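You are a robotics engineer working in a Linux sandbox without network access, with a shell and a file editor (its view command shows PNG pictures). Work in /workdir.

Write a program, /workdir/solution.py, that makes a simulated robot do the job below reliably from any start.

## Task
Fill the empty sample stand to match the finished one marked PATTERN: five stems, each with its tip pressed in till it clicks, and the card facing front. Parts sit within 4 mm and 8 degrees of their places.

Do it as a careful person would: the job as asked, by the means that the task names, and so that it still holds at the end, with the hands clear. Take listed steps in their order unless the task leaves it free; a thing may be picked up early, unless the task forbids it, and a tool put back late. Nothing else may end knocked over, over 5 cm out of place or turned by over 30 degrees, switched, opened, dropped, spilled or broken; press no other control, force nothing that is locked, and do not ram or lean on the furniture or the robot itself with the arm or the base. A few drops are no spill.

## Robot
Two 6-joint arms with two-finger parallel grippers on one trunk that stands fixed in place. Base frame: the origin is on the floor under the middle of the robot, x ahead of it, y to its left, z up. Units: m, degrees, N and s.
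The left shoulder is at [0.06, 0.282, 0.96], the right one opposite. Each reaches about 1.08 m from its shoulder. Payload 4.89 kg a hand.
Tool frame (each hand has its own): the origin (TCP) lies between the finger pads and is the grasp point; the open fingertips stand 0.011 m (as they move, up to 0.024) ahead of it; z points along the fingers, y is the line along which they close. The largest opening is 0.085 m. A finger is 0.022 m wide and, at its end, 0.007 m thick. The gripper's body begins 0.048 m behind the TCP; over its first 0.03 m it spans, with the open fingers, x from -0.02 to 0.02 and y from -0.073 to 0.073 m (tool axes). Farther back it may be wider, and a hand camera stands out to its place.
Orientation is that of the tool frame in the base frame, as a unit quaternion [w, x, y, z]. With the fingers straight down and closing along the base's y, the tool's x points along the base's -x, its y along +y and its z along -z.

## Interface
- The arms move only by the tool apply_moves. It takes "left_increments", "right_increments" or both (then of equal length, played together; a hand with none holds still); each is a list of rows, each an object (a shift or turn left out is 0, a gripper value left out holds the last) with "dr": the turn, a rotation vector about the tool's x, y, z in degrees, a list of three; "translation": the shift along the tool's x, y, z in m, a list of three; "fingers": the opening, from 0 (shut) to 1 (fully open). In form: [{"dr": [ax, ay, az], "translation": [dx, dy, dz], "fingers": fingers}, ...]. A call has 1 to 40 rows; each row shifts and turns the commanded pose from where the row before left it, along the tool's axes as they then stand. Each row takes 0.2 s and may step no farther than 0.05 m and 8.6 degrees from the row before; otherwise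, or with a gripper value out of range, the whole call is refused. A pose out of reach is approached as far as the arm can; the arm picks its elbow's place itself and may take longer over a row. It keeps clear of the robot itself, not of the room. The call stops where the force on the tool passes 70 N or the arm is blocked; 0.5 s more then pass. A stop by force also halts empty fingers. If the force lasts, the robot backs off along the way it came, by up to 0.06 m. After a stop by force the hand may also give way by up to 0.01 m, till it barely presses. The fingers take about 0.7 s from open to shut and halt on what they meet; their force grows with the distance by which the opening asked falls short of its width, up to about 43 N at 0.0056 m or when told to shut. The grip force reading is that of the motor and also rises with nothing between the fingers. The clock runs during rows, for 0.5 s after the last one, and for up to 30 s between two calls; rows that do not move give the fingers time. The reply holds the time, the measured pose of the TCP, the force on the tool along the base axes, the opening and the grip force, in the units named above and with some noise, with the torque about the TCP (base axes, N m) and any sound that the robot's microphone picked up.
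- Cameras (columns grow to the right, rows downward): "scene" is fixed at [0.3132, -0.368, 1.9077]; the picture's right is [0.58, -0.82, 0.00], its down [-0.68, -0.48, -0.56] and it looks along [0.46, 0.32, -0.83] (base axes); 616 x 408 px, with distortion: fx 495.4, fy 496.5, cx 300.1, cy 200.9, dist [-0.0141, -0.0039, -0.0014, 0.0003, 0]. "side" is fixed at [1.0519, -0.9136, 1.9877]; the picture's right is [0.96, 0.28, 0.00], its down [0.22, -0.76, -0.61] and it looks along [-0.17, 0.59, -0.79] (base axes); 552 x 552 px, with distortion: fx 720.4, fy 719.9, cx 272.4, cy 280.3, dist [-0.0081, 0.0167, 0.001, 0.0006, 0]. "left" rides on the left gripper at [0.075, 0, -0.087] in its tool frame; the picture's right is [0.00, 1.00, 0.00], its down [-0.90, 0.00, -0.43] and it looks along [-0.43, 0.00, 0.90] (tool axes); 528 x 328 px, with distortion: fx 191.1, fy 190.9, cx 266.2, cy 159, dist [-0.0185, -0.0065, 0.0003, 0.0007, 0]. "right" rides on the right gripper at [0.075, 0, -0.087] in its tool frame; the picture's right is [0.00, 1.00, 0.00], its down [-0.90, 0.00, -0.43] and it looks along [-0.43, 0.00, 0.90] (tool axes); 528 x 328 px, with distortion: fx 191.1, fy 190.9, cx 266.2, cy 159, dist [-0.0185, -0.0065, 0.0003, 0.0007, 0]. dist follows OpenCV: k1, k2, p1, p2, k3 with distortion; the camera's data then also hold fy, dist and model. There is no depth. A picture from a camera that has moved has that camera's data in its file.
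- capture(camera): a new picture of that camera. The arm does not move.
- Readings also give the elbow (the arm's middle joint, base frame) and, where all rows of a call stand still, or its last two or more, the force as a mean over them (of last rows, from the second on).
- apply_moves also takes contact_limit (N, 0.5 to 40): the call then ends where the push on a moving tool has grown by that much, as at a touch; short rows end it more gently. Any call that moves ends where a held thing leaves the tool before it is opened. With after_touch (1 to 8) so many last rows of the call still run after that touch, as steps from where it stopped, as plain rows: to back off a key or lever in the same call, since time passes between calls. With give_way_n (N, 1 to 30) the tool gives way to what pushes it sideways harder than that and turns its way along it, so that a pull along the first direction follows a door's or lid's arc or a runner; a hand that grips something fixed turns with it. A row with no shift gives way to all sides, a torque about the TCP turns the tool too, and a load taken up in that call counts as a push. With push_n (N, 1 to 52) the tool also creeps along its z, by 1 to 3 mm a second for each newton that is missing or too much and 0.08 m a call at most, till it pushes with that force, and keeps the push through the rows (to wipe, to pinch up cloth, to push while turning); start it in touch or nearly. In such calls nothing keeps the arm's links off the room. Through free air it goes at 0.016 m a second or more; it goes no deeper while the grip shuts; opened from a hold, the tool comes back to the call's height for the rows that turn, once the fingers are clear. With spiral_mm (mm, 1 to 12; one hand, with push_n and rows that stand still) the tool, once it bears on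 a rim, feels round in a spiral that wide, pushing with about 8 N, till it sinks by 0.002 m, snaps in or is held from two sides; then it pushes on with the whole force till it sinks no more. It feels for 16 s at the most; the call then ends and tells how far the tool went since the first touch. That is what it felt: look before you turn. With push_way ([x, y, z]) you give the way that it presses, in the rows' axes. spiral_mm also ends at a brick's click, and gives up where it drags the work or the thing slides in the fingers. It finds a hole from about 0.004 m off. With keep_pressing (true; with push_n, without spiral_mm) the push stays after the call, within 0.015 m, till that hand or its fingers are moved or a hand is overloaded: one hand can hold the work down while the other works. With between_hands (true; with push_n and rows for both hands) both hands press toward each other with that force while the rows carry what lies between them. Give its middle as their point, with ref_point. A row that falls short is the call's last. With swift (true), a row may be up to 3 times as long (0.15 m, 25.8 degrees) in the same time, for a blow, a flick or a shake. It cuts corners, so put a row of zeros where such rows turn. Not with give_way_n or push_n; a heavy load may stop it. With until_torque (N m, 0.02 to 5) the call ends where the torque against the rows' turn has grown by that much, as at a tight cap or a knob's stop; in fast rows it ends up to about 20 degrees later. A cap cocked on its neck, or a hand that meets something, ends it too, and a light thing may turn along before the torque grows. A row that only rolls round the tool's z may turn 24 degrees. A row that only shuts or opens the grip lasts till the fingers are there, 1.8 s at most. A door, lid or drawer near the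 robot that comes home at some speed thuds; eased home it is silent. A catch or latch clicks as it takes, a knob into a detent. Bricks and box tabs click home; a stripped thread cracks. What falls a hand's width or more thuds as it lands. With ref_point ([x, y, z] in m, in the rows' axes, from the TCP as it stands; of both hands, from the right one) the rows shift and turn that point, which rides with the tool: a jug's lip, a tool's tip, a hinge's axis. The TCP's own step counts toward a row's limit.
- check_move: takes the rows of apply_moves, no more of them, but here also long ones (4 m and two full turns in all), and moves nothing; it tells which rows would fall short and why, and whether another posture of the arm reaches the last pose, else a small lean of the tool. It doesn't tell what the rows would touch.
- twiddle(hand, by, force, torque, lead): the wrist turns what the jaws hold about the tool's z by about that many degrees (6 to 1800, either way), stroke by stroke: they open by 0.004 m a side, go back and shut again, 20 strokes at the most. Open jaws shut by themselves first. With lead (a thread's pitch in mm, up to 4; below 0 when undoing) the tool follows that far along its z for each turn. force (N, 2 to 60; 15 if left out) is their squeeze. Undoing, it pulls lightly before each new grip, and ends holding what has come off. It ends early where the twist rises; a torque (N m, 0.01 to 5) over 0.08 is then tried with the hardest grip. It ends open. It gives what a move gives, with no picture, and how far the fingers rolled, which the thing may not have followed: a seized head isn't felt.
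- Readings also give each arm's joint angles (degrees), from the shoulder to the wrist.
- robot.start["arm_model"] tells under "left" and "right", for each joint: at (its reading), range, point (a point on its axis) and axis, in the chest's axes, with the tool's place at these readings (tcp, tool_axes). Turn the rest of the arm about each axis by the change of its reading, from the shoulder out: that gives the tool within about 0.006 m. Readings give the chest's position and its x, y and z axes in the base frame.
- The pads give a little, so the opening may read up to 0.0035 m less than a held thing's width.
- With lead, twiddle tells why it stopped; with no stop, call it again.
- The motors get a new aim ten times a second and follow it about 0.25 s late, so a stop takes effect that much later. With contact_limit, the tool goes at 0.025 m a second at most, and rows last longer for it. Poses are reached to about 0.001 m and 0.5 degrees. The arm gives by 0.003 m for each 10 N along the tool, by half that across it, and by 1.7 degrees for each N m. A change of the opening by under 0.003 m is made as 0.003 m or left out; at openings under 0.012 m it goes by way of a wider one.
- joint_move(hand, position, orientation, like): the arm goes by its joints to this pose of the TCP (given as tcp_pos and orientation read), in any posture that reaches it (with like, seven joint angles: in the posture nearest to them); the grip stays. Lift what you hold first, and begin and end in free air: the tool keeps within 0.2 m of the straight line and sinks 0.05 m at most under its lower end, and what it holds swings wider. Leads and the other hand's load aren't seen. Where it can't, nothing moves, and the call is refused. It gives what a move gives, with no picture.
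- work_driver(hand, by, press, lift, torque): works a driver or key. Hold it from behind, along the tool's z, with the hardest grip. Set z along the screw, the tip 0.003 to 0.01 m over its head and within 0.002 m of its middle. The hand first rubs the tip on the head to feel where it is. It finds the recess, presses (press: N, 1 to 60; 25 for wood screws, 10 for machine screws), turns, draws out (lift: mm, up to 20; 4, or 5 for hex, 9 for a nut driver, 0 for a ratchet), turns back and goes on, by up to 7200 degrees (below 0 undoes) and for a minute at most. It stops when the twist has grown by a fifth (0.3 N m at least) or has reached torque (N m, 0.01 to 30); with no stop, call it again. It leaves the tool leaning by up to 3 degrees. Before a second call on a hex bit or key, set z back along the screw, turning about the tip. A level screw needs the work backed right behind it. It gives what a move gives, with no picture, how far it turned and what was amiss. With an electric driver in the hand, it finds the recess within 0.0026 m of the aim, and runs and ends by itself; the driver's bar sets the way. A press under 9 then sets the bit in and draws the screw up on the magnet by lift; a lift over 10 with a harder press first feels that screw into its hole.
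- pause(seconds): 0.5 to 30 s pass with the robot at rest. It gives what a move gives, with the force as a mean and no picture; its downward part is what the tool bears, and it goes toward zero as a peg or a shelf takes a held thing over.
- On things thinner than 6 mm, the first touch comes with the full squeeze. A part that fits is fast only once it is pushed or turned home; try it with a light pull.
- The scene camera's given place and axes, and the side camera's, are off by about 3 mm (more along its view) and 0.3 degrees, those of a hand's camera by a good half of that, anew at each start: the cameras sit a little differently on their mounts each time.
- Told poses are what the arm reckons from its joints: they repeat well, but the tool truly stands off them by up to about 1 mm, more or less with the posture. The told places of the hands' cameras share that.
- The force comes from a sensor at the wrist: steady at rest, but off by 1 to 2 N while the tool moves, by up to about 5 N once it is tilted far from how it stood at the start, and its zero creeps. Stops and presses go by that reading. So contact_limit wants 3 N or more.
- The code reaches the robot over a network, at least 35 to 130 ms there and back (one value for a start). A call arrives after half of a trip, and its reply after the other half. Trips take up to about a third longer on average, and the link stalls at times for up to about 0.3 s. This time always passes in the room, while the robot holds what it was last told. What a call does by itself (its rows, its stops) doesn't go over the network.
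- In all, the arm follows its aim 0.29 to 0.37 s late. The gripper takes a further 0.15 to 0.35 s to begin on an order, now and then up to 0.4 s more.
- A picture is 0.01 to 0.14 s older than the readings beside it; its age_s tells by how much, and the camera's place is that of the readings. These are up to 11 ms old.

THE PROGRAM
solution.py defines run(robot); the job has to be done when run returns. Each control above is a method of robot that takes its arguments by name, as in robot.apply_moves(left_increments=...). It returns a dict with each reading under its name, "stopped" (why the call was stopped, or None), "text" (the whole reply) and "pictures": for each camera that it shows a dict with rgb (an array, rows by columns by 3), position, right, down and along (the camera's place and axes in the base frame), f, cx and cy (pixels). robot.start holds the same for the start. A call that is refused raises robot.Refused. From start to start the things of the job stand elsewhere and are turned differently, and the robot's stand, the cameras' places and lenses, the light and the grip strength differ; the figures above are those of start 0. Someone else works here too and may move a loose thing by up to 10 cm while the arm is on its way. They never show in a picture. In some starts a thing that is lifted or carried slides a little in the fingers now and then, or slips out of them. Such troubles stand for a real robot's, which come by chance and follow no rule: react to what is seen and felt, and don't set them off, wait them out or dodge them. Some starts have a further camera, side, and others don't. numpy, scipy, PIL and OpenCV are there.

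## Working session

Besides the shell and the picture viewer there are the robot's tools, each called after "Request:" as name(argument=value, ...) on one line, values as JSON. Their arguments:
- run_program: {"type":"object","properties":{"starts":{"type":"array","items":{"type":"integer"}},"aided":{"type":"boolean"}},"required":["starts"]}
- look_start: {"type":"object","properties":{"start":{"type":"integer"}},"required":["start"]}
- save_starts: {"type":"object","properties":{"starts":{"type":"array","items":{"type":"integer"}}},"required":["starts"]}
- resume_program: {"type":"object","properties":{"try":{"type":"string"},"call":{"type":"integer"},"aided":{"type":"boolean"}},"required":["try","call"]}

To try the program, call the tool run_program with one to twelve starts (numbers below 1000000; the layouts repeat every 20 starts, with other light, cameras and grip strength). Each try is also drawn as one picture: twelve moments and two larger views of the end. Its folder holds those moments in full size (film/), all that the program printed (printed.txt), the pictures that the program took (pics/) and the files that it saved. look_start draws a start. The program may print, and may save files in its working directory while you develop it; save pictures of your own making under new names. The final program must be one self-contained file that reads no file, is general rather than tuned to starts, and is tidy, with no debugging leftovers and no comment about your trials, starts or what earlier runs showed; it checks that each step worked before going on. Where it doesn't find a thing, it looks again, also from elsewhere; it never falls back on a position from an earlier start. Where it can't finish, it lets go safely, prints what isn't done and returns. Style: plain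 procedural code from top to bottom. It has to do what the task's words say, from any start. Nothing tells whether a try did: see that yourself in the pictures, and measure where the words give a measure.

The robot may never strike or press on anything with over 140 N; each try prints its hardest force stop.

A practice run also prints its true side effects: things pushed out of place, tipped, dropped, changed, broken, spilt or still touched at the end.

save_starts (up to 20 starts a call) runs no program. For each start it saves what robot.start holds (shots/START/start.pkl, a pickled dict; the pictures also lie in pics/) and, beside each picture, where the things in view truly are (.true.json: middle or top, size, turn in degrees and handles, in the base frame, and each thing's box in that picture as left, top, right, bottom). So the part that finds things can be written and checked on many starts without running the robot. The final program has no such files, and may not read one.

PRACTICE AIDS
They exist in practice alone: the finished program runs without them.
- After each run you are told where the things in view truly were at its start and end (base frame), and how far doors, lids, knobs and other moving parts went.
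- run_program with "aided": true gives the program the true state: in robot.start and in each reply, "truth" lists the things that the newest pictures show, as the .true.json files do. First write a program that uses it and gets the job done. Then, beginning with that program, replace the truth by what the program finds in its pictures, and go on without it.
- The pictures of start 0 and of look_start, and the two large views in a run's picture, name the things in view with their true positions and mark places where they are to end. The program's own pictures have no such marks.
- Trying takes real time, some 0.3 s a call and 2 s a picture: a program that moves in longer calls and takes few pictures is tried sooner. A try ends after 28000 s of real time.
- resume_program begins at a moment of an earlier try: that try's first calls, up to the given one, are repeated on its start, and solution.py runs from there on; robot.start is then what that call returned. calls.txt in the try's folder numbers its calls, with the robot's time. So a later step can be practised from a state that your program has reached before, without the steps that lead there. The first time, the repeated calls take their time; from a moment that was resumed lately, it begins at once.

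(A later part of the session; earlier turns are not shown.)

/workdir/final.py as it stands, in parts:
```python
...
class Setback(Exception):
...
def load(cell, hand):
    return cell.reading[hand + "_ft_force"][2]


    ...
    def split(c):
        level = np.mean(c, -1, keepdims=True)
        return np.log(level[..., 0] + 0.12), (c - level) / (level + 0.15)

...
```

```bash
cd /workdir && cat > tr.py <<'E'
import pickle,sys,numpy as np
d,names,a,b=sys.argv[1],sys.argv[2].split(','),int(sys.argv[3]),int(sys.argv[4])
L=pickle.load(open(f'runs/{d}/log.pkl','rb')); last={}
for i,(n,k,r) in enumerate(L):
    if not isinstance(r,dict) or not r.get('truth'): continue
    t=r['truth']
    for x in (t.get('things') if isinstance(t,dict) else t):
        if any(x['name'].startswith(m) for m in names):
            v=np.r_[np.array(x['centre'])*1000,x.get('tilt',0)/4]; o=last.get(x['name'])
            if a<=i<=b and (o is None or abs(v-o).max()>2): print(i,x['name'][:12],x['centre'],x['yaw'],x.get('tilt')); last[x['name']]=v
E
python3 tr.py 065_start337 'steel,gold,empty,lip' 330 900 | head -60; grep -E 'fits|sight|pick|SETB|END|goal|HEARD|standing|True$' runs/065_start337/notes.txt | awk '$1>474' | cut -c1-170 | head -50
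```

```text
330 empty sample [0.857, 0.052, 0.765] -73.0 0
330 gold sample  [0.856, 0.007, 0.785] -86.0 0
330 steel ball t [0.778, -0.239, 0.771] -87.0 0
351 lip brush [0.697, -0.227, 0.754] -151.0 87
356 steel ball t [0.778, -0.238, 0.78] -87.0 0
357 steel ball t [0.778, -0.238, 0.787] -87.0 0
358 steel ball t [0.778, -0.238, 0.796] -87.0 0
359 steel ball t [0.846, 0.004, 0.87] -28.0 1
363 steel ball t [0.852, 0.01, 0.841] -28.0 1
366 steel ball t [0.852, 0.01, 0.833] -28.0 1
369 steel ball t [0.852, 0.01, 0.83] -28.0 1
370 steel ball t [0.852, 0.01, 0.824] -28.0 1
372 steel ball t [0.852, 0.01, 0.821] -28.0 1
380 steel ball t [0.851, 0.009, 0.826] -28.0 1
381 steel ball t [0.849, 0.005, 0.83] -28.0 1
382 steel ball t [0.849, 0.005, 0.823] -28.0 1
385 steel ball t [0.849, 0.005, 0.82] -28.0 1
388 steel ball t [0.849, 0.005, 0.817] -28.0 1
389 steel ball t [0.849, 0.005, 0.832] -28.0 1
390 steel ball t [0.854, 0.013, 0.83] -28.0 1
391 steel ball t [0.854, 0.013, 0.824] -28.0 1
394 steel ball t [0.854, 0.013, 0.821] -28.0 1
401 steel ball t [0.854, 0.012, 0.826] -28.0 1
402 steel ball t [0.852, 0.009, 0.83] -28.0 1
403 steel ball t [0.852, 0.009, 0.824] -28.0 1
406 steel ball t [0.852, 0.009, 0.821] -28.0 1
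412 steel ball t [0.852, 0.009, 0.828] -28.0 1
413 steel ball t [0.854, 0.005, 0.829] -28.0 1
414 steel ball t [0.854, 0.005, 0.825] -28.0 1
418 steel ball t [0.854, 0.005, 0.828] -28.0 1
419 steel ball t [0.847, 0.01, 0.83] -28.0 1
420 steel ball t [0.847, 0.01, 0.824] -28.0 1
423 steel ball t [0.847, 0.01, 0.821] -28.0 1
426 steel ball t [0.847, 0.01, 0.817] -28.0 1
427 steel ball t [0.847, 0.009, 0.833] -28.0 1
428 steel ball t [0.852, 0.009, 0.871] -28.0 1
432 steel ball t [0.706, 0.094, 0.812] 46.0 77
433 steel ball t [0.706, 0.094, 0.761] 46.0 77
435 steel ball t [0.706, 0.093, 0.754] 47.0 79
469 steel ball t [0.706, 0.093, 0.765] 45.0 80
470 steel ball t [0.706, 0.093, 0.771] 45.0 80
471 steel ball t [0.706, 0.093, 0.78] 45.0 80
472 steel ball t [0.854, 0.006, 0.872] -66.0 9
476 steel ball t [0.855, 0.005, 0.842] -66.0 9
479 steel ball t [0.854, 0.007, 0.834] -66.0 8
482 steel ball t [0.855, 0.007, 0.838] -66.0 8
485 steel ball t [0.855, 0.006, 0.834] -66.0 11
488 steel ball t [0.856, 0.007, 0.83] -66.0 8
489 steel ball t [0.856, 0.007, 0.825] -66.0 8
495 steel ball t [0.856, 0.006, 0.828] -65.0 10
496 steel ball t [0.857, 0.006, 0.831] -65.0 10
497 steel ball t [0.857, 0.006, 0.825] -65.0 9
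503 steel ball t [0.857, 0.006, 0.828] -65.0 10
504 steel ball t [0.854, 0.006, 0.831] -65.0 10
505 steel ball t [0.854, 0.006, 0.825] -65.0 10
508 steel ball t [0.854, 0.006, 0.822] -65.0 10
511 steel ball t [0.854, 0.006, 0.819] -65.0 10
515 steel ball t [0.854, 0.006, 0.829] -65.0 9
516 steel ball t [0.858, 0.008, 0.831] -65.0 9
517 steel ball t [0.858, 0.007, 0.825] -65.0 9
475 goal steel ball tip 0.395 0.648 [0.003 0.593 -0.283] [0.017 -0.135 0.000] [0.229 -0.167 -0.404]
536 SETBACK the steel ball tip has not clicked
555 standing [[pin 0.624] [whi 0.591] [blu 0.714] [gol 0.564] [gre 0.658] [mas 0.428] [sil 0.729] [flo 0.710] [ste 0.106]]
560 fits 2 [[ste 0.746]] steel ball tip [0.905 0.040 0.757] [0.367 -0.824 -0.432] None
568 fits 3 [[ste 0.797]] steel ball tip [0.902 0.042 0.754] [0.300 -0.927 0.225] None
575 fits 3 [[ste 0.589]] steel ball tip [0.933 -0.043 0.754] [-0.967 0.123 0.225] None
581 fits 3 [[ste 0.617]] steel ball tip [0.915 0.002 0.754] [-0.141 0.964 0.225] None
608 fits 3 [[ste 0.702]] steel ball tip [0.745 0.224 0.776] [0.177 -0.965 0.193] None
612 fits 2 [[ste 0.988]] steel ball tip [0.917 0.221 0.751] [0.263 0.846 -0.464] None
618 fits 3 [[ste 0.588]] steel ball tip [0.745 0.345 0.755] [0.120 0.981 -0.152] None
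624 fits 3 [[ste 0.665]] steel ball tip [0.743 0.381 0.754] [0.109 0.968 0.225] None
627 sight lip brush 1.7 [-0.231 -0.081 0.000]
630 pick lip brush right False -0.227 [0.000 0.000 0.000] False
644 SETBACK WALL lip brush
662 standing [[pin 0.609] [whi 0.566] [blu 0.673] [gol 0.597] [gre 0.666] [mas 0.400] [sil 0.719] [flo 0.740]]
669 fits 3 [[lip 1.2]] lip brush [0.794 0.106 0.754] [0.665 -0.745 0.052] None
671 sight lip brush 1.2 [-0.402 0.291 0.000]
674 pick lip brush left True -1.3 [-5.6 -2.1 0.000] True
677 SETBACK the fingers did not get hold of the lip brush
695 standing [[pin 0.591] [whi 0.582] [blu 0.716] [gol 0.601] [gre 0.641] [mas 0.424] [sil 0.716] [flo 0.718]]
702 fits 3 [[lip 1.6]] lip brush [0.771 0.095 0.754] [0.428 0.902 0.052] None
704 sight lip brush 1.6 [-0.662 1.2 -0.000]
707 pick lip brush left False -0.163 [-0.000 -0.000 0.000] False
723 fits 3 [[lip 1.6]] lip brush [0.787 -0.066 0.754] [-0.673 -0.737 0.052] None
725 sight lip brush 1.6 [-0.074 -0.169 0.000]
728 pick lip brush right False 0.273 [0.000 0.000 0.000] False
736 goal lip brush 0.483 0.648 [0.347 -0.451 -0.194] [-0.208 0.103 0.000] [0.086 0.038 0.001]
752 press 7.8 -0.149 True
773 standing [[pin 0.635] [whi 0.546] [blu 0.702] [gol 0.577] [gre 0.619] [mas 0.471] [sil 0.726] [flo 0.727] [lip 0.565]]
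791 standing [[pin 0.598] [whi 0.592] [blu 0.719] [gol 0.545] [gre 0.652] [mas 0.453] [sil 0.709] [flo 0.720] [lip 0.549]]
794 sight card 0.856 [-0.000 0.001 -0.330]
797 pick card left False -0.330 [0.000 0.000 0.000] False
805 goal card 0.630 0.719 [-0.053 1.0 -1.0] [0.014 -0.089 0.218] [0.373 -0.897 -0.137]
834 standing [[pin 0.640] [whi 0.596] [blu 0.689] [gol 0.622] [gre 0.644] [mas 0.493] [sil 0.697] [flo 0.747] [lip 0.675]]
852 standing [[pin 0.611] [whi 0.607] [blu 0.727] [gol 0.605] [gre 0.625] [mas 0.462] [sil 0.696] [flo 0.751] [lip 0.647]]
870 standing [[pin 0.617] [whi 0.600] [blu 0.718] [gol 0.599] [gre 0.639] [mas 0.476] [sil 0.703] [flo 0.742] [lip 0.676]]
888 standing [[pin 0.625] [whi 0.603] [blu 0.704] [gol 0.607] [gre 0.642] [mas 0.489] [sil 0.681] [flo 0.736] [lip 0.672]]
889 END real 1098.9 cpu 129.0 sim 1841.2
```

```bash
cd /workdir && for s in 324 339; do n=$(grep 'WALL steel' runs/065_start$s/notes.txt | cut -d' ' -f1); python3 tr.py 065_start$s steel $((n-1)) 1300 | tail -1; grep -E 'fits|suspects|sight st|pick st' runs/065_start$s/notes.txt | awk -v n=$n '$1>n' | cut -c1-175 | head -14; done; sed -n '/^def match/,/^def bounding/p' src/p3.py src/p4.py | head -220
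```

```text
403 steel ball t [0.836, 0.072, 0.754] -22.0 79
422 suspects [[0.827 0.834 0.069] [0.935 0.963 0.231] [0.897 0.948 0.419] [0.876 0.957 0.053] [0.823 0.958 0.033] [0.720 0.900 -0.132]]
425 fits 1 [[ste 0.406]] steel ball tip [0.974 0.242 0.772] [0.039 -0.981 -0.188] None
429 fits 2 [[ste 0.325]] steel ball tip [0.959 0.392 0.763] [0.000 0.000 1.0] None
437 fits 3 [[ste 0.639]] steel ball tip [0.974 0.065 0.754] [-0.238 -0.945 0.225] None
443 fits 3 [[ste 0.699]] steel ball tip [0.841 0.088 0.754] [-0.402 -0.888 0.225] None
465 suspects [[0.978 0.832 0.075] [0.957 0.805 0.243] [0.953 0.807 0.299] [0.922 0.808 0.359] [0.908 0.741 0.288] [0.906 0.742 0.320]]
471 fits 3 [[ste 0.458]] steel ball tip [0.802 0.258 0.754] [-0.084 -0.971 0.225] None
477 fits 3 [[ste 0.526]] steel ball tip [0.801 0.282 0.759] [-0.033 0.778 0.627] None
483 fits 3 [[ste 0.649]] steel ball tip [0.802 0.344 0.761] [0.201 0.955 -0.217] None
489 fits 3 [[ste 0.547]] steel ball tip [0.745 0.292 0.754] [-0.225 0.948 0.225] None
527 suspects [[0.800 0.835 0.077] [0.992 0.832 -0.025] [0.983 0.964 0.231] [0.917 0.957 0.051] [0.909 0.945 0.419] [0.816 0.768 0.338]]
533 fits 3 [[lip 0.999] [ste 0.596]] lip brush [0.836 -0.029 0.754] [-0.094 -0.994 0.052] None
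536 fits 1 [[lip 0.368] [ste 0.532]] steel ball tip [0.981 0.257 0.754] [0.301 -0.927 0.225] None
544 fits 3 [[lip 0.574] [ste 0.637]] steel ball tip [0.974 0.057 0.754] [-0.269 -0.936 0.225] None
378 steel ball t [0.75, -0.046, 0.754] -172.0 79
397 suspects [[1.0 0.746 -0.056] [0.902 0.846 0.327] [0.879 0.879 0.111] [0.702 0.786 -0.422] [0.697 0.843 0.117] [0.655 0.794 -0.227]]
403 fits 3 [[ste 0.834]] steel ball tip [0.754 -0.047 0.754] [-0.311 -0.923 0.225] None
410 fits 3 [[ste 0.402]] steel ball tip [0.868 0.307 0.754] [-0.209 0.952 0.225] None
416 fits 3 [[ste 0.476]] steel ball tip [0.880 0.136 0.754] [0.158 -0.961 0.225] None
423 fits 3 [[ste 0.872]] steel ball tip [0.793 -0.417 0.771] [-0.245 -0.805 0.540] None
446 suspects [[1.0 0.744 -0.053] [0.889 0.605 0.234] [0.880 0.860 -0.090] [0.877 0.630 0.144] [0.859 0.702 0.118] [0.827 0.698 0.145]]
452 fits 3 [[ste 0.729]] steel ball tip [0.622 0.211 0.754] [-0.127 -0.966 0.225] None
459 fits 3 [[ste 0.295]] steel ball tip [0.872 -0.064 0.754] [-0.309 0.924 0.225] None
466 fits 3 [[ste 0.580]] steel ball tip [0.639 0.120 0.754] [-0.043 -0.973 0.225] None
472 fits 3 [[ste 0.769]] steel ball tip [0.700 0.102 0.763] [0.297 -0.916 0.270] None
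493 fits 3 [[lip 1.6]] lip brush [0.675 -0.093 0.754] [0.512 -0.857 0.052] None
530 suspects [[0.575 0.747 -0.032] [0.316 0.809 0.316] [0.292 0.843 0.117] [0.251 0.839 -0.221] [0.243 0.848 -0.251] [0.241 0.824 0.027]]
536 fits 3 [[lip 0.941]] lip brush [0.753 -0.028 0.754] [0.534 0.844 0.052] None
543 fits 3 [[lip 0.628]] lip brush [0.789 0.329 0.754] [-0.956 -0.288 0.052] None
def match(pics, name, feet, axes, above=0.0):
    """How well a stem or tip shows at each of the places: its own colours, standing out all round.

    Only what is more than "above" from its foot counts."""
    part, axes = RODS[name], np.broadcast_to(axes, feet.shape)[:, None]
    heights, radii = np.r_[part.heights, -0.003, part.length + 0.003], np.r_[part.radii, 0.003, 0.003]
    centres = feet[:, None] + heights[:, None] * axes
    total, weights = np.zeros((2, len(feet), len(part.radii)))
    for pic in pics:
        if not sample(pic.mask, project(pic, centres[::5, ::4])).any():
            continue
        sideways = np.cross(axes, centres - pic.eye)
        far, wide = np.linalg.norm(centres - pic.eye, axis=-1), np.linalg.norm(sideways, axis=-1) + 1e-9
        middle = project(pic, centres)
        across = project(pic, centres + sideways * (radii / wide)[..., None]) - middle
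        beyond = across * (1 + 1.8 / (np.linalg.norm(across, axis=-1, keepdims=True) + 1e-9))
        inside = sample(pic.image, np.array([middle + 0.45 * across, middle - 0.45 * across]))
        outside = sample(pic.image, np.array([middle + beyond, middle - beyond]))
        ridge = np.sqrt(np.maximum(((outside - inside).prod(0)).sum(-1), 0))[:, :-2]
        body, ends = inside.mean(0)[:, :-2], inside.mean(0)[:, -2:]
        lit = 1 + 0.35 * np.maximum(np.cross(axes, sideways)[:, :-2, 2:] / wide[:, :-2, None], 0)
        shown = likeness(body, lit * part.colours, tint=0.07) * np.tanh(ridge / 0.15)
        apart = np.linalg.norm(ends - np.average(body, 1, part.radii)[:, None], axis=-1).mean(1)
        shown *= 0.5 + 0.5 * np.minimum(apart / (ridge.mean(1) + 0.02), 1)[:, None]
        seen = sample(pic.mask, np.array([middle + beyond, middle, middle - beyond])).min(0) > 0.99
        weight = (seen * (wide / far) ** 2 * (0.25 / far) ** 3)[:, :-2]
        total, weights = total + shown * weight, weights + weight
    shares = np.sqrt(part.radii) * (part.heights > above)
    covered = np.minimum(weights / 0.15, 1) * shares
    return (covered * total / (weights + 1e-9)).sum(1) / np.maximum(covered.sum(1), 0.75 * shares.sum())


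def cover_scores(view, name, pose, shifts):
    """For each shift of a stem or tip, the square mm of change that it covers, less those where it would show."""
    part, axis = RODS[name], pose[1][:, 2]
    across = np.multiply.outer(np.outer((-0.6, 0, 0.6), part.radii), unit(np.cross(axis, pose[0] - view.eye)))
    pixels = project(view, pose[0] + part.heights[:, None] * axis + across + shifts[:, None, None])
    changed = np.tanh((np.linalg.norm(sample(view.image, pixels), axis=-1) / 0.1) ** 2)
    missing = (1 - changed) * (1 - likeness(sample(view.backdrop, pixels), 0.8 * part.colours, 0.4, 0.05))
    return (sample(view.mask, pixels) * (changed - missing) * np.minimum(part.radii, 0.003) * 1000).sum((1, 2))


def standing_score(pics, name, foot, above=0.0):
    steps = span(0.003, 0.0015)
    return match(pics, name, foot + grid(steps, steps, [0]), UP, above).max()


def assign(pics, names, feet):
    """Give each of the parts its own one of the places where they may stand: {name: (index, score)}."""
    table = np.array([[standing_score(pics, name, foot) for foot in feet] for name in names])
    return {list(names)[i]: (j, table[i, j]) for i, j in zip(*linear_sum_assignment(-table))}


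def holes(cell, name, points):
    return carry(on_bench(cell.spots[name]), points)


def nests(cell, name):
    """Where such a part can stand: in the five holes of its board, then at the five places of the stand.

    A tip stands proud of its seat till it has been pressed."""
    if name in STEMS:
        return np.vstack([holes(cell, "stem board", STEM_HOLES), holes(cell, "stand", SOCKETS)])
    seats = holes(cell, "stand", SOCKETS) + TIP_SEAT + PROUD * (name not in cell.pressed)
    return np.vstack([holes(cell, "tip board", TIP_HOLES), seats])


def in_nest(cell, pics, name, nest):
    foot = nests(cell, name)[nest]
    return place(foot, UP, standing_score(pics, name, foot, 0.022 * (name in STEMS and nest > 4)), nest)


def ground(cell, points):
    """Height of the bench, board or stand under each point."""
    levels = np.full(len(points), BENCH)
    for name, spot in cell.spots.items():
        inside = distance(points * [1, 1, 0], [prism(spot, *BOXES[name][0])]) < 0
        levels[inside] = BENCH + BOXES[name][0][2] / 1000
    return levels


def level_under(cell, point):
    return ground(cell, point[None])[0]


def ground_grid(cell, xs, ys):
    points = grid(xs, ys, [0])
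    return points + np.outer(ground(cell, points), UP)


def lying(name, points, headings):
    """Feet and axes of a part that lies flat with its middle over these points of the ground."""
    part, axes = RODS[name], direction(headings, RODS[name].lie)
    return points + part.rest * UP - axes * [1, 1, 0] * part.length / 2, axes


def probe(image, spots):
    """Look up pixels that are given as complex numbers."""
    return sample(image, np.ascontiguousarray(spots, np.complex64).view(np.float32).reshape(*spots.shape, 2))


def edge_across(view, spots, normals):
    """How clearly an edge with these normals shows at the spots, and whether the spots are in sight."""
    grain, doubled = probe(view.grain, spots), normals * normals
    return grain[..., 0] * doubled.real + grain[..., 1] * doubled.imag, grain[..., 2]


def glance(views, name, feet, axes):
    """A quick score for many places of a part: edges along its sides and at its ends, its colours between.

    The steel ball shows best by its glint, the mascara brush on a black stand by its white shank."""
    part, total, weights = RODS[name], 0.0, 0.0
    rings = np.linspace(1, len(part.heights) - 2, 9).round().astype(int)
    colours, which = np.unique(part.colours[rings], axis=0, return_inverse=True)
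    heights = np.float32(np.r_[part.heights[rings], 0, part.length, part.grip, 0.0035])
    radii, end_radii = np.float32(part.radii[rings]), np.float32([-part.radii[0], part.radii[-1]])
    for view in views:
        foot, axis = np.float32([feet - view.eye, np.broadcast_to(axes, feet.shape)] @ view.axes.T)
        x, y, depth = (foot[:, k, None] + heights * axis[:, k, None] for k in range(3))
        scale = view.raw["f"] / depth
        centres = (x + 1j * y) * scale + (99.5 + 99.5j)
        way = centres[:, 8:9] - centres[:, :1] + 1e-6
        way /= abs(way)
        (left, seen_left), (right, seen_right) = (
            edge_across(view, centres[:, :9] + side * way * radii * scale[:, :9], 1j * way) for side in (1j, -1j))
        rims = centres[:, 9:11] + way * abs(axis[:, 2:]) * scale[:, 9:11] * end_radii
        ends = np.prod(edge_across(view, rims, way), 0)
        alike = np.float32(np.dstack([likeness(view.image, 1.2 * colour, 0.45, 0.08) for colour in colours]))
        colour = probe(alike, centres[:, :9]).reshape(len(feet), 9, -1)[:, np.arange(9), which.ravel()]
        seen, sides = seen_left * seen_right, (left + right + 2 * np.minimum(left, right)) / 4
        score = (seen * (sides + 0.3) * colour).mean(1) + 0.15 * ends.sum(1) * colour.mean(1)
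        if name == "steel ball tip":
            score += 0.9 * probe(view.glints, centres[:, 11]) * seen[:, 6]
        if name == "mascara brush":
            score += 0.6 * probe(view.dots, centres[:, 12]) * colour.mean(1)
        total, weights = total + score, weights + seen.mean(1)
    return total / np.maximum(weights, 0.7 * len(views))


def best_few(views, name, feet, axes, count, careful=False):
    scores = glance(views, name, feet, axes) + (match(views, name, feet, axes) if careful else 0)
    order = np.argsort(-scores)[:count]
    return feet[order], np.broadcast_to(axes, feet.shape)[order]


def both_ways(views, name, feet, axes):
    """The best of these places, and the best of those that point the other way."""
    feet, axes = best_few(views, name, *best_few(views, name, feet, axes, 300), 300, True)
    ahead = axes @ axes[0] > 0
    back = (feet + RODS[name].length * axes, -axes) if ahead.all() else (feet[~ahead], axes[~ahead])
    return [(some[:20], ways[:20]) for some, ways in ((feet[ahead], axes[ahead]), back)]


def lying_places(cell, views, name, point):
    """Many likely places for a part that lies flat near a point, the best in the first view first."""
    steps, headings = span(0.012 + 0.4 * RODS[name].length, 0.002), np.arange(0, 360, 6)
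    points = ground_grid(cell, point[0] + steps, point[1] + steps)
    feet, axes = lying(name, np.repeat(points, len(headings), 0), np.tile(headings, len(points)))
    return best_few(views[:1], name, feet, axes, 3000)


def leaning_places(views, name, feet, axes):
    """Two places for a leaning part that looks in the first view as it would in the given places.

    A sweep along the line of sight is followed by a random search that closes in."""
    half, random, places = RODS[name].length / 2, np.random.default_rng(0), []
    nearer, leans = grid(np.arange(-0.012, 0.03, 0.003), span(55, 11) + 90).T
    middles = (feet + half * axes)[:, None] + nearer[:, None] * unit(views[0].eye - feet[0])
    axes = direction(bearing(axes.T)[:, None], leans)
    for feet, axes in both_ways(views, name, (middles - half * axes).reshape(-1, 3), axes.reshape(-1, 3)):
        for spread in (1, 0.7, 0.5, 0.35):
            parents = np.arange(400) % len(feet)
            noise = spread * random.normal(size=(2, 400, 3)) * (np.arange(400) >= len(feet))[:, None]
            middles, axes = (feet + half * axes)[parents] + 0.002 * noise[0], axes[parents] + 0.12 * noise[1]
            axes /= np.linalg.norm(axes, axis=1, keepdims=True)
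            feet, axes = best_few(views, name, middles - half * axes, axes, 20)
        places.append(place(feet[0], axes[0]))
    return places


def hunt(cell, views, name, point):
    """Rough places for a part near a point: those where it is at rest on the ground, and those where it leans."""
    feet, axes = lying_places(cell, views, name, point)
    resting = [place(some[0], ways[0]) for some, ways in both_ways(views, name, feet, axes)]
    steps = span(0.025, 0.001)
    resting.append(place(best_few(views, name, ground_grid(cell, point[0] + steps, point[1] + steps), UP, 1)[0][0]))
    resting += [place(foot) for foot in nests(cell, name) if np.hypot(*(foot - point)[:2]) < 0.02]
    return resting, leaning_places(views, name, feet[:300:2], axes[:300:2])


def settle(views, name, found, free=False):
    """Fit a part closely to the edges of the close-ups; unless it is free, its height and lean are kept."""
    def placed(numbers):
        axis = direction(*numbers[3:])
        return numbers[:3] - axis * RODS[name].length / 2, axis

    middle, facing = middle_of(name, found), bearing(found.axis)
    along, across, turns = (0.007, 0.001, span(4, 4)) if len(views) > 1 else (0.009, 0.006, span(12, 4))
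    if lean_of(found) == 0:
        along, across, turns = 0.003, 0.003, [0]
    shifts = grid(span(along, 0.001), span(across, 0.001), [0])
    shifts = shifts @ [found.axis if free else heading(facing), heading(facing + 90), UP]
    trials = [np.r_[middle, facing + angle, lean_of(found)] for angle in turns]
    scores = [agreement(views, rod_bodies(name, foot, axis), shifts) + match(views, name, foot + shifts, axis) / 2
              for foot, axis in map(placed, trials)]
    i, j = np.unravel_index(np.argmax(scores), np.shape(scores))
    numbers, _ = fit(views, lambda n, _: rod_bodies(name, *placed(n)), trials[i] + np.r_[shifts[j], 0, 0],
                     (0.001, 0.001, 0.002 if free else 1e-6, 3, 5 if free else 0.01), (2, 1.5, 1.5), 0.05)
    foot, axis = placed(numbers)
    looks = glance(views, name, foot[None], axis) + match(views, name, foot[None], axis)
    return place(foot, axis, (agreement(views, rod_bodies(name, foot, axis), np.zeros((1, 3))) + looks / 2)[0])


def at_rest(cell, name, found):
    """The place, set exactly upright, into a hole or flat on the ground if it is nearly so."""
    middle = middle_of(name, found)
    if lean_of(found) < 8:
        foot = middle - UP * RODS[name].length / 2
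        gaps = np.linalg.norm((nests(cell, name) - foot) * [1, 1, 0.4], axis=1)
        if gaps.min() < 0.006:
```

```bash
cd /workdir && ls && wc -l src/* final.py final_v2.py && grep -n "def fit_in" -A70 src/p5.py
```

```text
a2.py
a3.py
base0.py
card.pkl
cards
cards.pkl
chk46.py
cl.py
cv.py
ds.py
dump.py
dv.py
e.py
e1.py
e10.py
e11.py
e2.py
e200.py
e201.py
e202.py
e203.py
e204.py
e3.py
e4.py
e40.py
e41.py
e42.py
e43.py
e44.py
e45.py
e46.py
e5.py
e50.py
e51.py
e52.py
e53.py
e54.py
e6.py
e60.py
e61.py
e7.py
e8.py
e9.py
ed1.py
est.py
ev.py
exp0.py
fin.py
final.py
final_v1.py
final_v2.py
first.pkl
fit0.py
fs.py
grab.py
grab2.py
h2.py
h3.py
h4.py
hv.py
lib0.py
lineup.pkl
lu.py
lv.py
lying.pkl
m2.py
mk.log
mk.sh
mkset.log
mkset.py
mont.py
mont2.py
nt.sh
o1.txt
o2.txt
ok.py
pics
pk.py
pv.py
r41.pkl
rp.py
runs
seq.py
shots
sk.py
slant_044_1001.pkl
slant_044_1009.pkl
slant_044_286.pkl
slant_044_287.pkl
sol030.py
solution.py
src
src_old1
src_old10
src_old11
src_old12
src_old13
src_old2
src_old3
src_old4
src_old5
src_old6
src_old7
src_old8
src_old9
st1.py
st2.py
start0
t1.py
t10.py
t100.py
t101.py
t102.py
t103.py
t104.py
t105.py
t106.py
t107.py
t108.py
t109.py
t11.py
t110.py
t111.py
t112.py
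t113.py
t114.py
t115.py
t12.py
t120.py
t13.py
t14.py
t15.py
t16.py
t17.py
t17b.py
t18.py
t19.py
t2.py
t20.py
t21.py
t22.py
t23.py
t24.py
t25.py
t26.py
t27.py
t28.py
t29.py
t3.py
t30.py
t31.py
t32.py
t33.py
t34.py
t35.py
t36.py
t37.py
t38.py
t4.py
t40.py
t41.py
t42.py
t43.py
t44.py
t45.py
t46.py
t47.py
t48.py
t49.py
t5.py
t50.py
t51.py
t52.py
t53.py
t54.pkl
t54.py
t55.py
t56.py
t56x.py
t57.py
t58.py
t59.py
t6.py
t60.py
t61.py
t62.py
t63.py
t64.py
t65.py
t66.py
t67.py
t68.py
t69.py
t7.py
t70.py
t71.py
t72.py
t73.py
t74.py
t75.py
t76.out
t76.py
t77.py
t78.py
t8.py
t80.py
t81.py
t82.py
t83.py
t84.py
t85.py
t86.py
t9.py
t90.py
t91.py
t92.py
t93.py
t94.py
t95.py
t96.py
t97.py
t98.py
t99.py
tb.py
tr.py
tt.py
v
w0.py
w1.py
x0.py
x1.py
y0.py
y1.py
    19 src/c1.py
    22 src/c2.py
    32 src/c3.py
    93 src/dev.py
   337 src/p1.py
   247 src/p2.py
   537 src/p3.py
   311 src/p4.py
   747 src/p5.py
  2154 final.py
  2139 final_v2.py
  6638 total
662:def fit_in(cell, name):
663-    """Bring a thing to its place, or else to a handier place on the bench."""
664-    plan = approach(cell, name, plan_pick) if ready(cell, name) else None
665-    if plan and name in TIPS and at_goal(cell, name):
666-        free, cell.clicked = grasp(cell, name, plan), False
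667-        press_home(cell, goal_of(cell, name), free)
668-        leave_in(cell, goal_of(cell, name))
669-    elif plan:
670-        pick(cell, name, plan)
671-        put(cell)
672-    elif name in RODS and (strayed(cell, name) or ready(cell, name) and lies(cell.parts[name])):
673-        if strayed(cell, name):
674-            make_room(cell, name)
675-        plan = approach(cell, name, plan_rescue)
676-        if plan:
677-            pick(cell, name, plan)
678-            set_down(cell)
679-
680-
681-def work(cell, stuck):
682-    """Take on the first thing that can be done; the card waits for the rest unless the job is stuck.
683-
684-    Returns False if there was nothing."""
685-    left, before = unfinished(cell), dict(cell.tries)
686-    for name in sorted(left, key=lambda name: (name == "card", cell.tries[name] > 3)):
687-        if cell.tries[name] < MOST_TRIES and (name != "card" or stuck or len(left) == 1):
688-            fit_in(cell, name)
689-        if cell.tries != before:
690-            return True
691-    return False
692-
693-
694-def withdraw(cell):
695-    for hand in sorted(SIDE, key=lambda hand: -cell.aim[hand][0][2]):
696-        park(cell, hand)
697-
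698-
699-def retry_card(cell):
700-    """Try the stand again with the held card; every other time, give it back to its board for a new grip."""
701-    cell.tries["card"] += 1
702-    cell.card_to = "tip board" if cell.tries["card"] % 2 else "stand"
703-    put(cell)
704-
705-
706-def new_cell(robot):
707-    """The record of all that is known about the robot and the bench."""
708-    cell = SimpleNamespace(
709-        robot=robot, reading=robot.start, aim={},   # the last reply, and each hand's commanded pose
710-        mounts={}, lens_shift={}, white={},         # each hand camera's place, its correction, the bench's colour
711-        area=(0.70, 0.77, -0.45, 0.45),             # bare bench (front, back, right, left); measured in the survey
712-        spots={}, parts={}, sockets={},             # stands and boards, stems and tips, each part's socket number
713-        held=None, pressed=set(), clicked=False,    # the thing in the hand, the tips that have clicked
714-        card_in="tip board", card_to="stand", card_level=True,
715-        stations=[], records=[], news=[],           # survey poses, their earlier pictures, what has changed since
716-        misses=[], patches=[],                      # where the fingers found nothing, where parts were set down
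717-        tries=dict.fromkeys([*RODS, "card"], 0), setbacks=0)
718-    for hand in SIDE:
719-        pose, raw = measured(cell, hand), robot.start["pictures"][hand]
720-        axes = np.array([raw["right"], raw["down"], raw["along"]])
721-        cell.aim[hand], cell.lens_shift[hand], cell.white[hand] = pose, np.zeros(3), np.float32([200] * 3)
722-        cell.mounts[hand] = local(pose, raw["position"]), axes @ pose[1]
723-    return cell
724-
725-
726-def run(robot):
727-    cell = new_cell(robot)
728-    idle = 0
729-    for rounds_left in range(40, 0, -1):
730-        try:
731-            if cell.held and (cell.held.name in RODS or cell.tries["card"] >= MOST_TRIES or rounds_left < 5):
732-                set_down(cell, upright=cell.held.name == "card")
```

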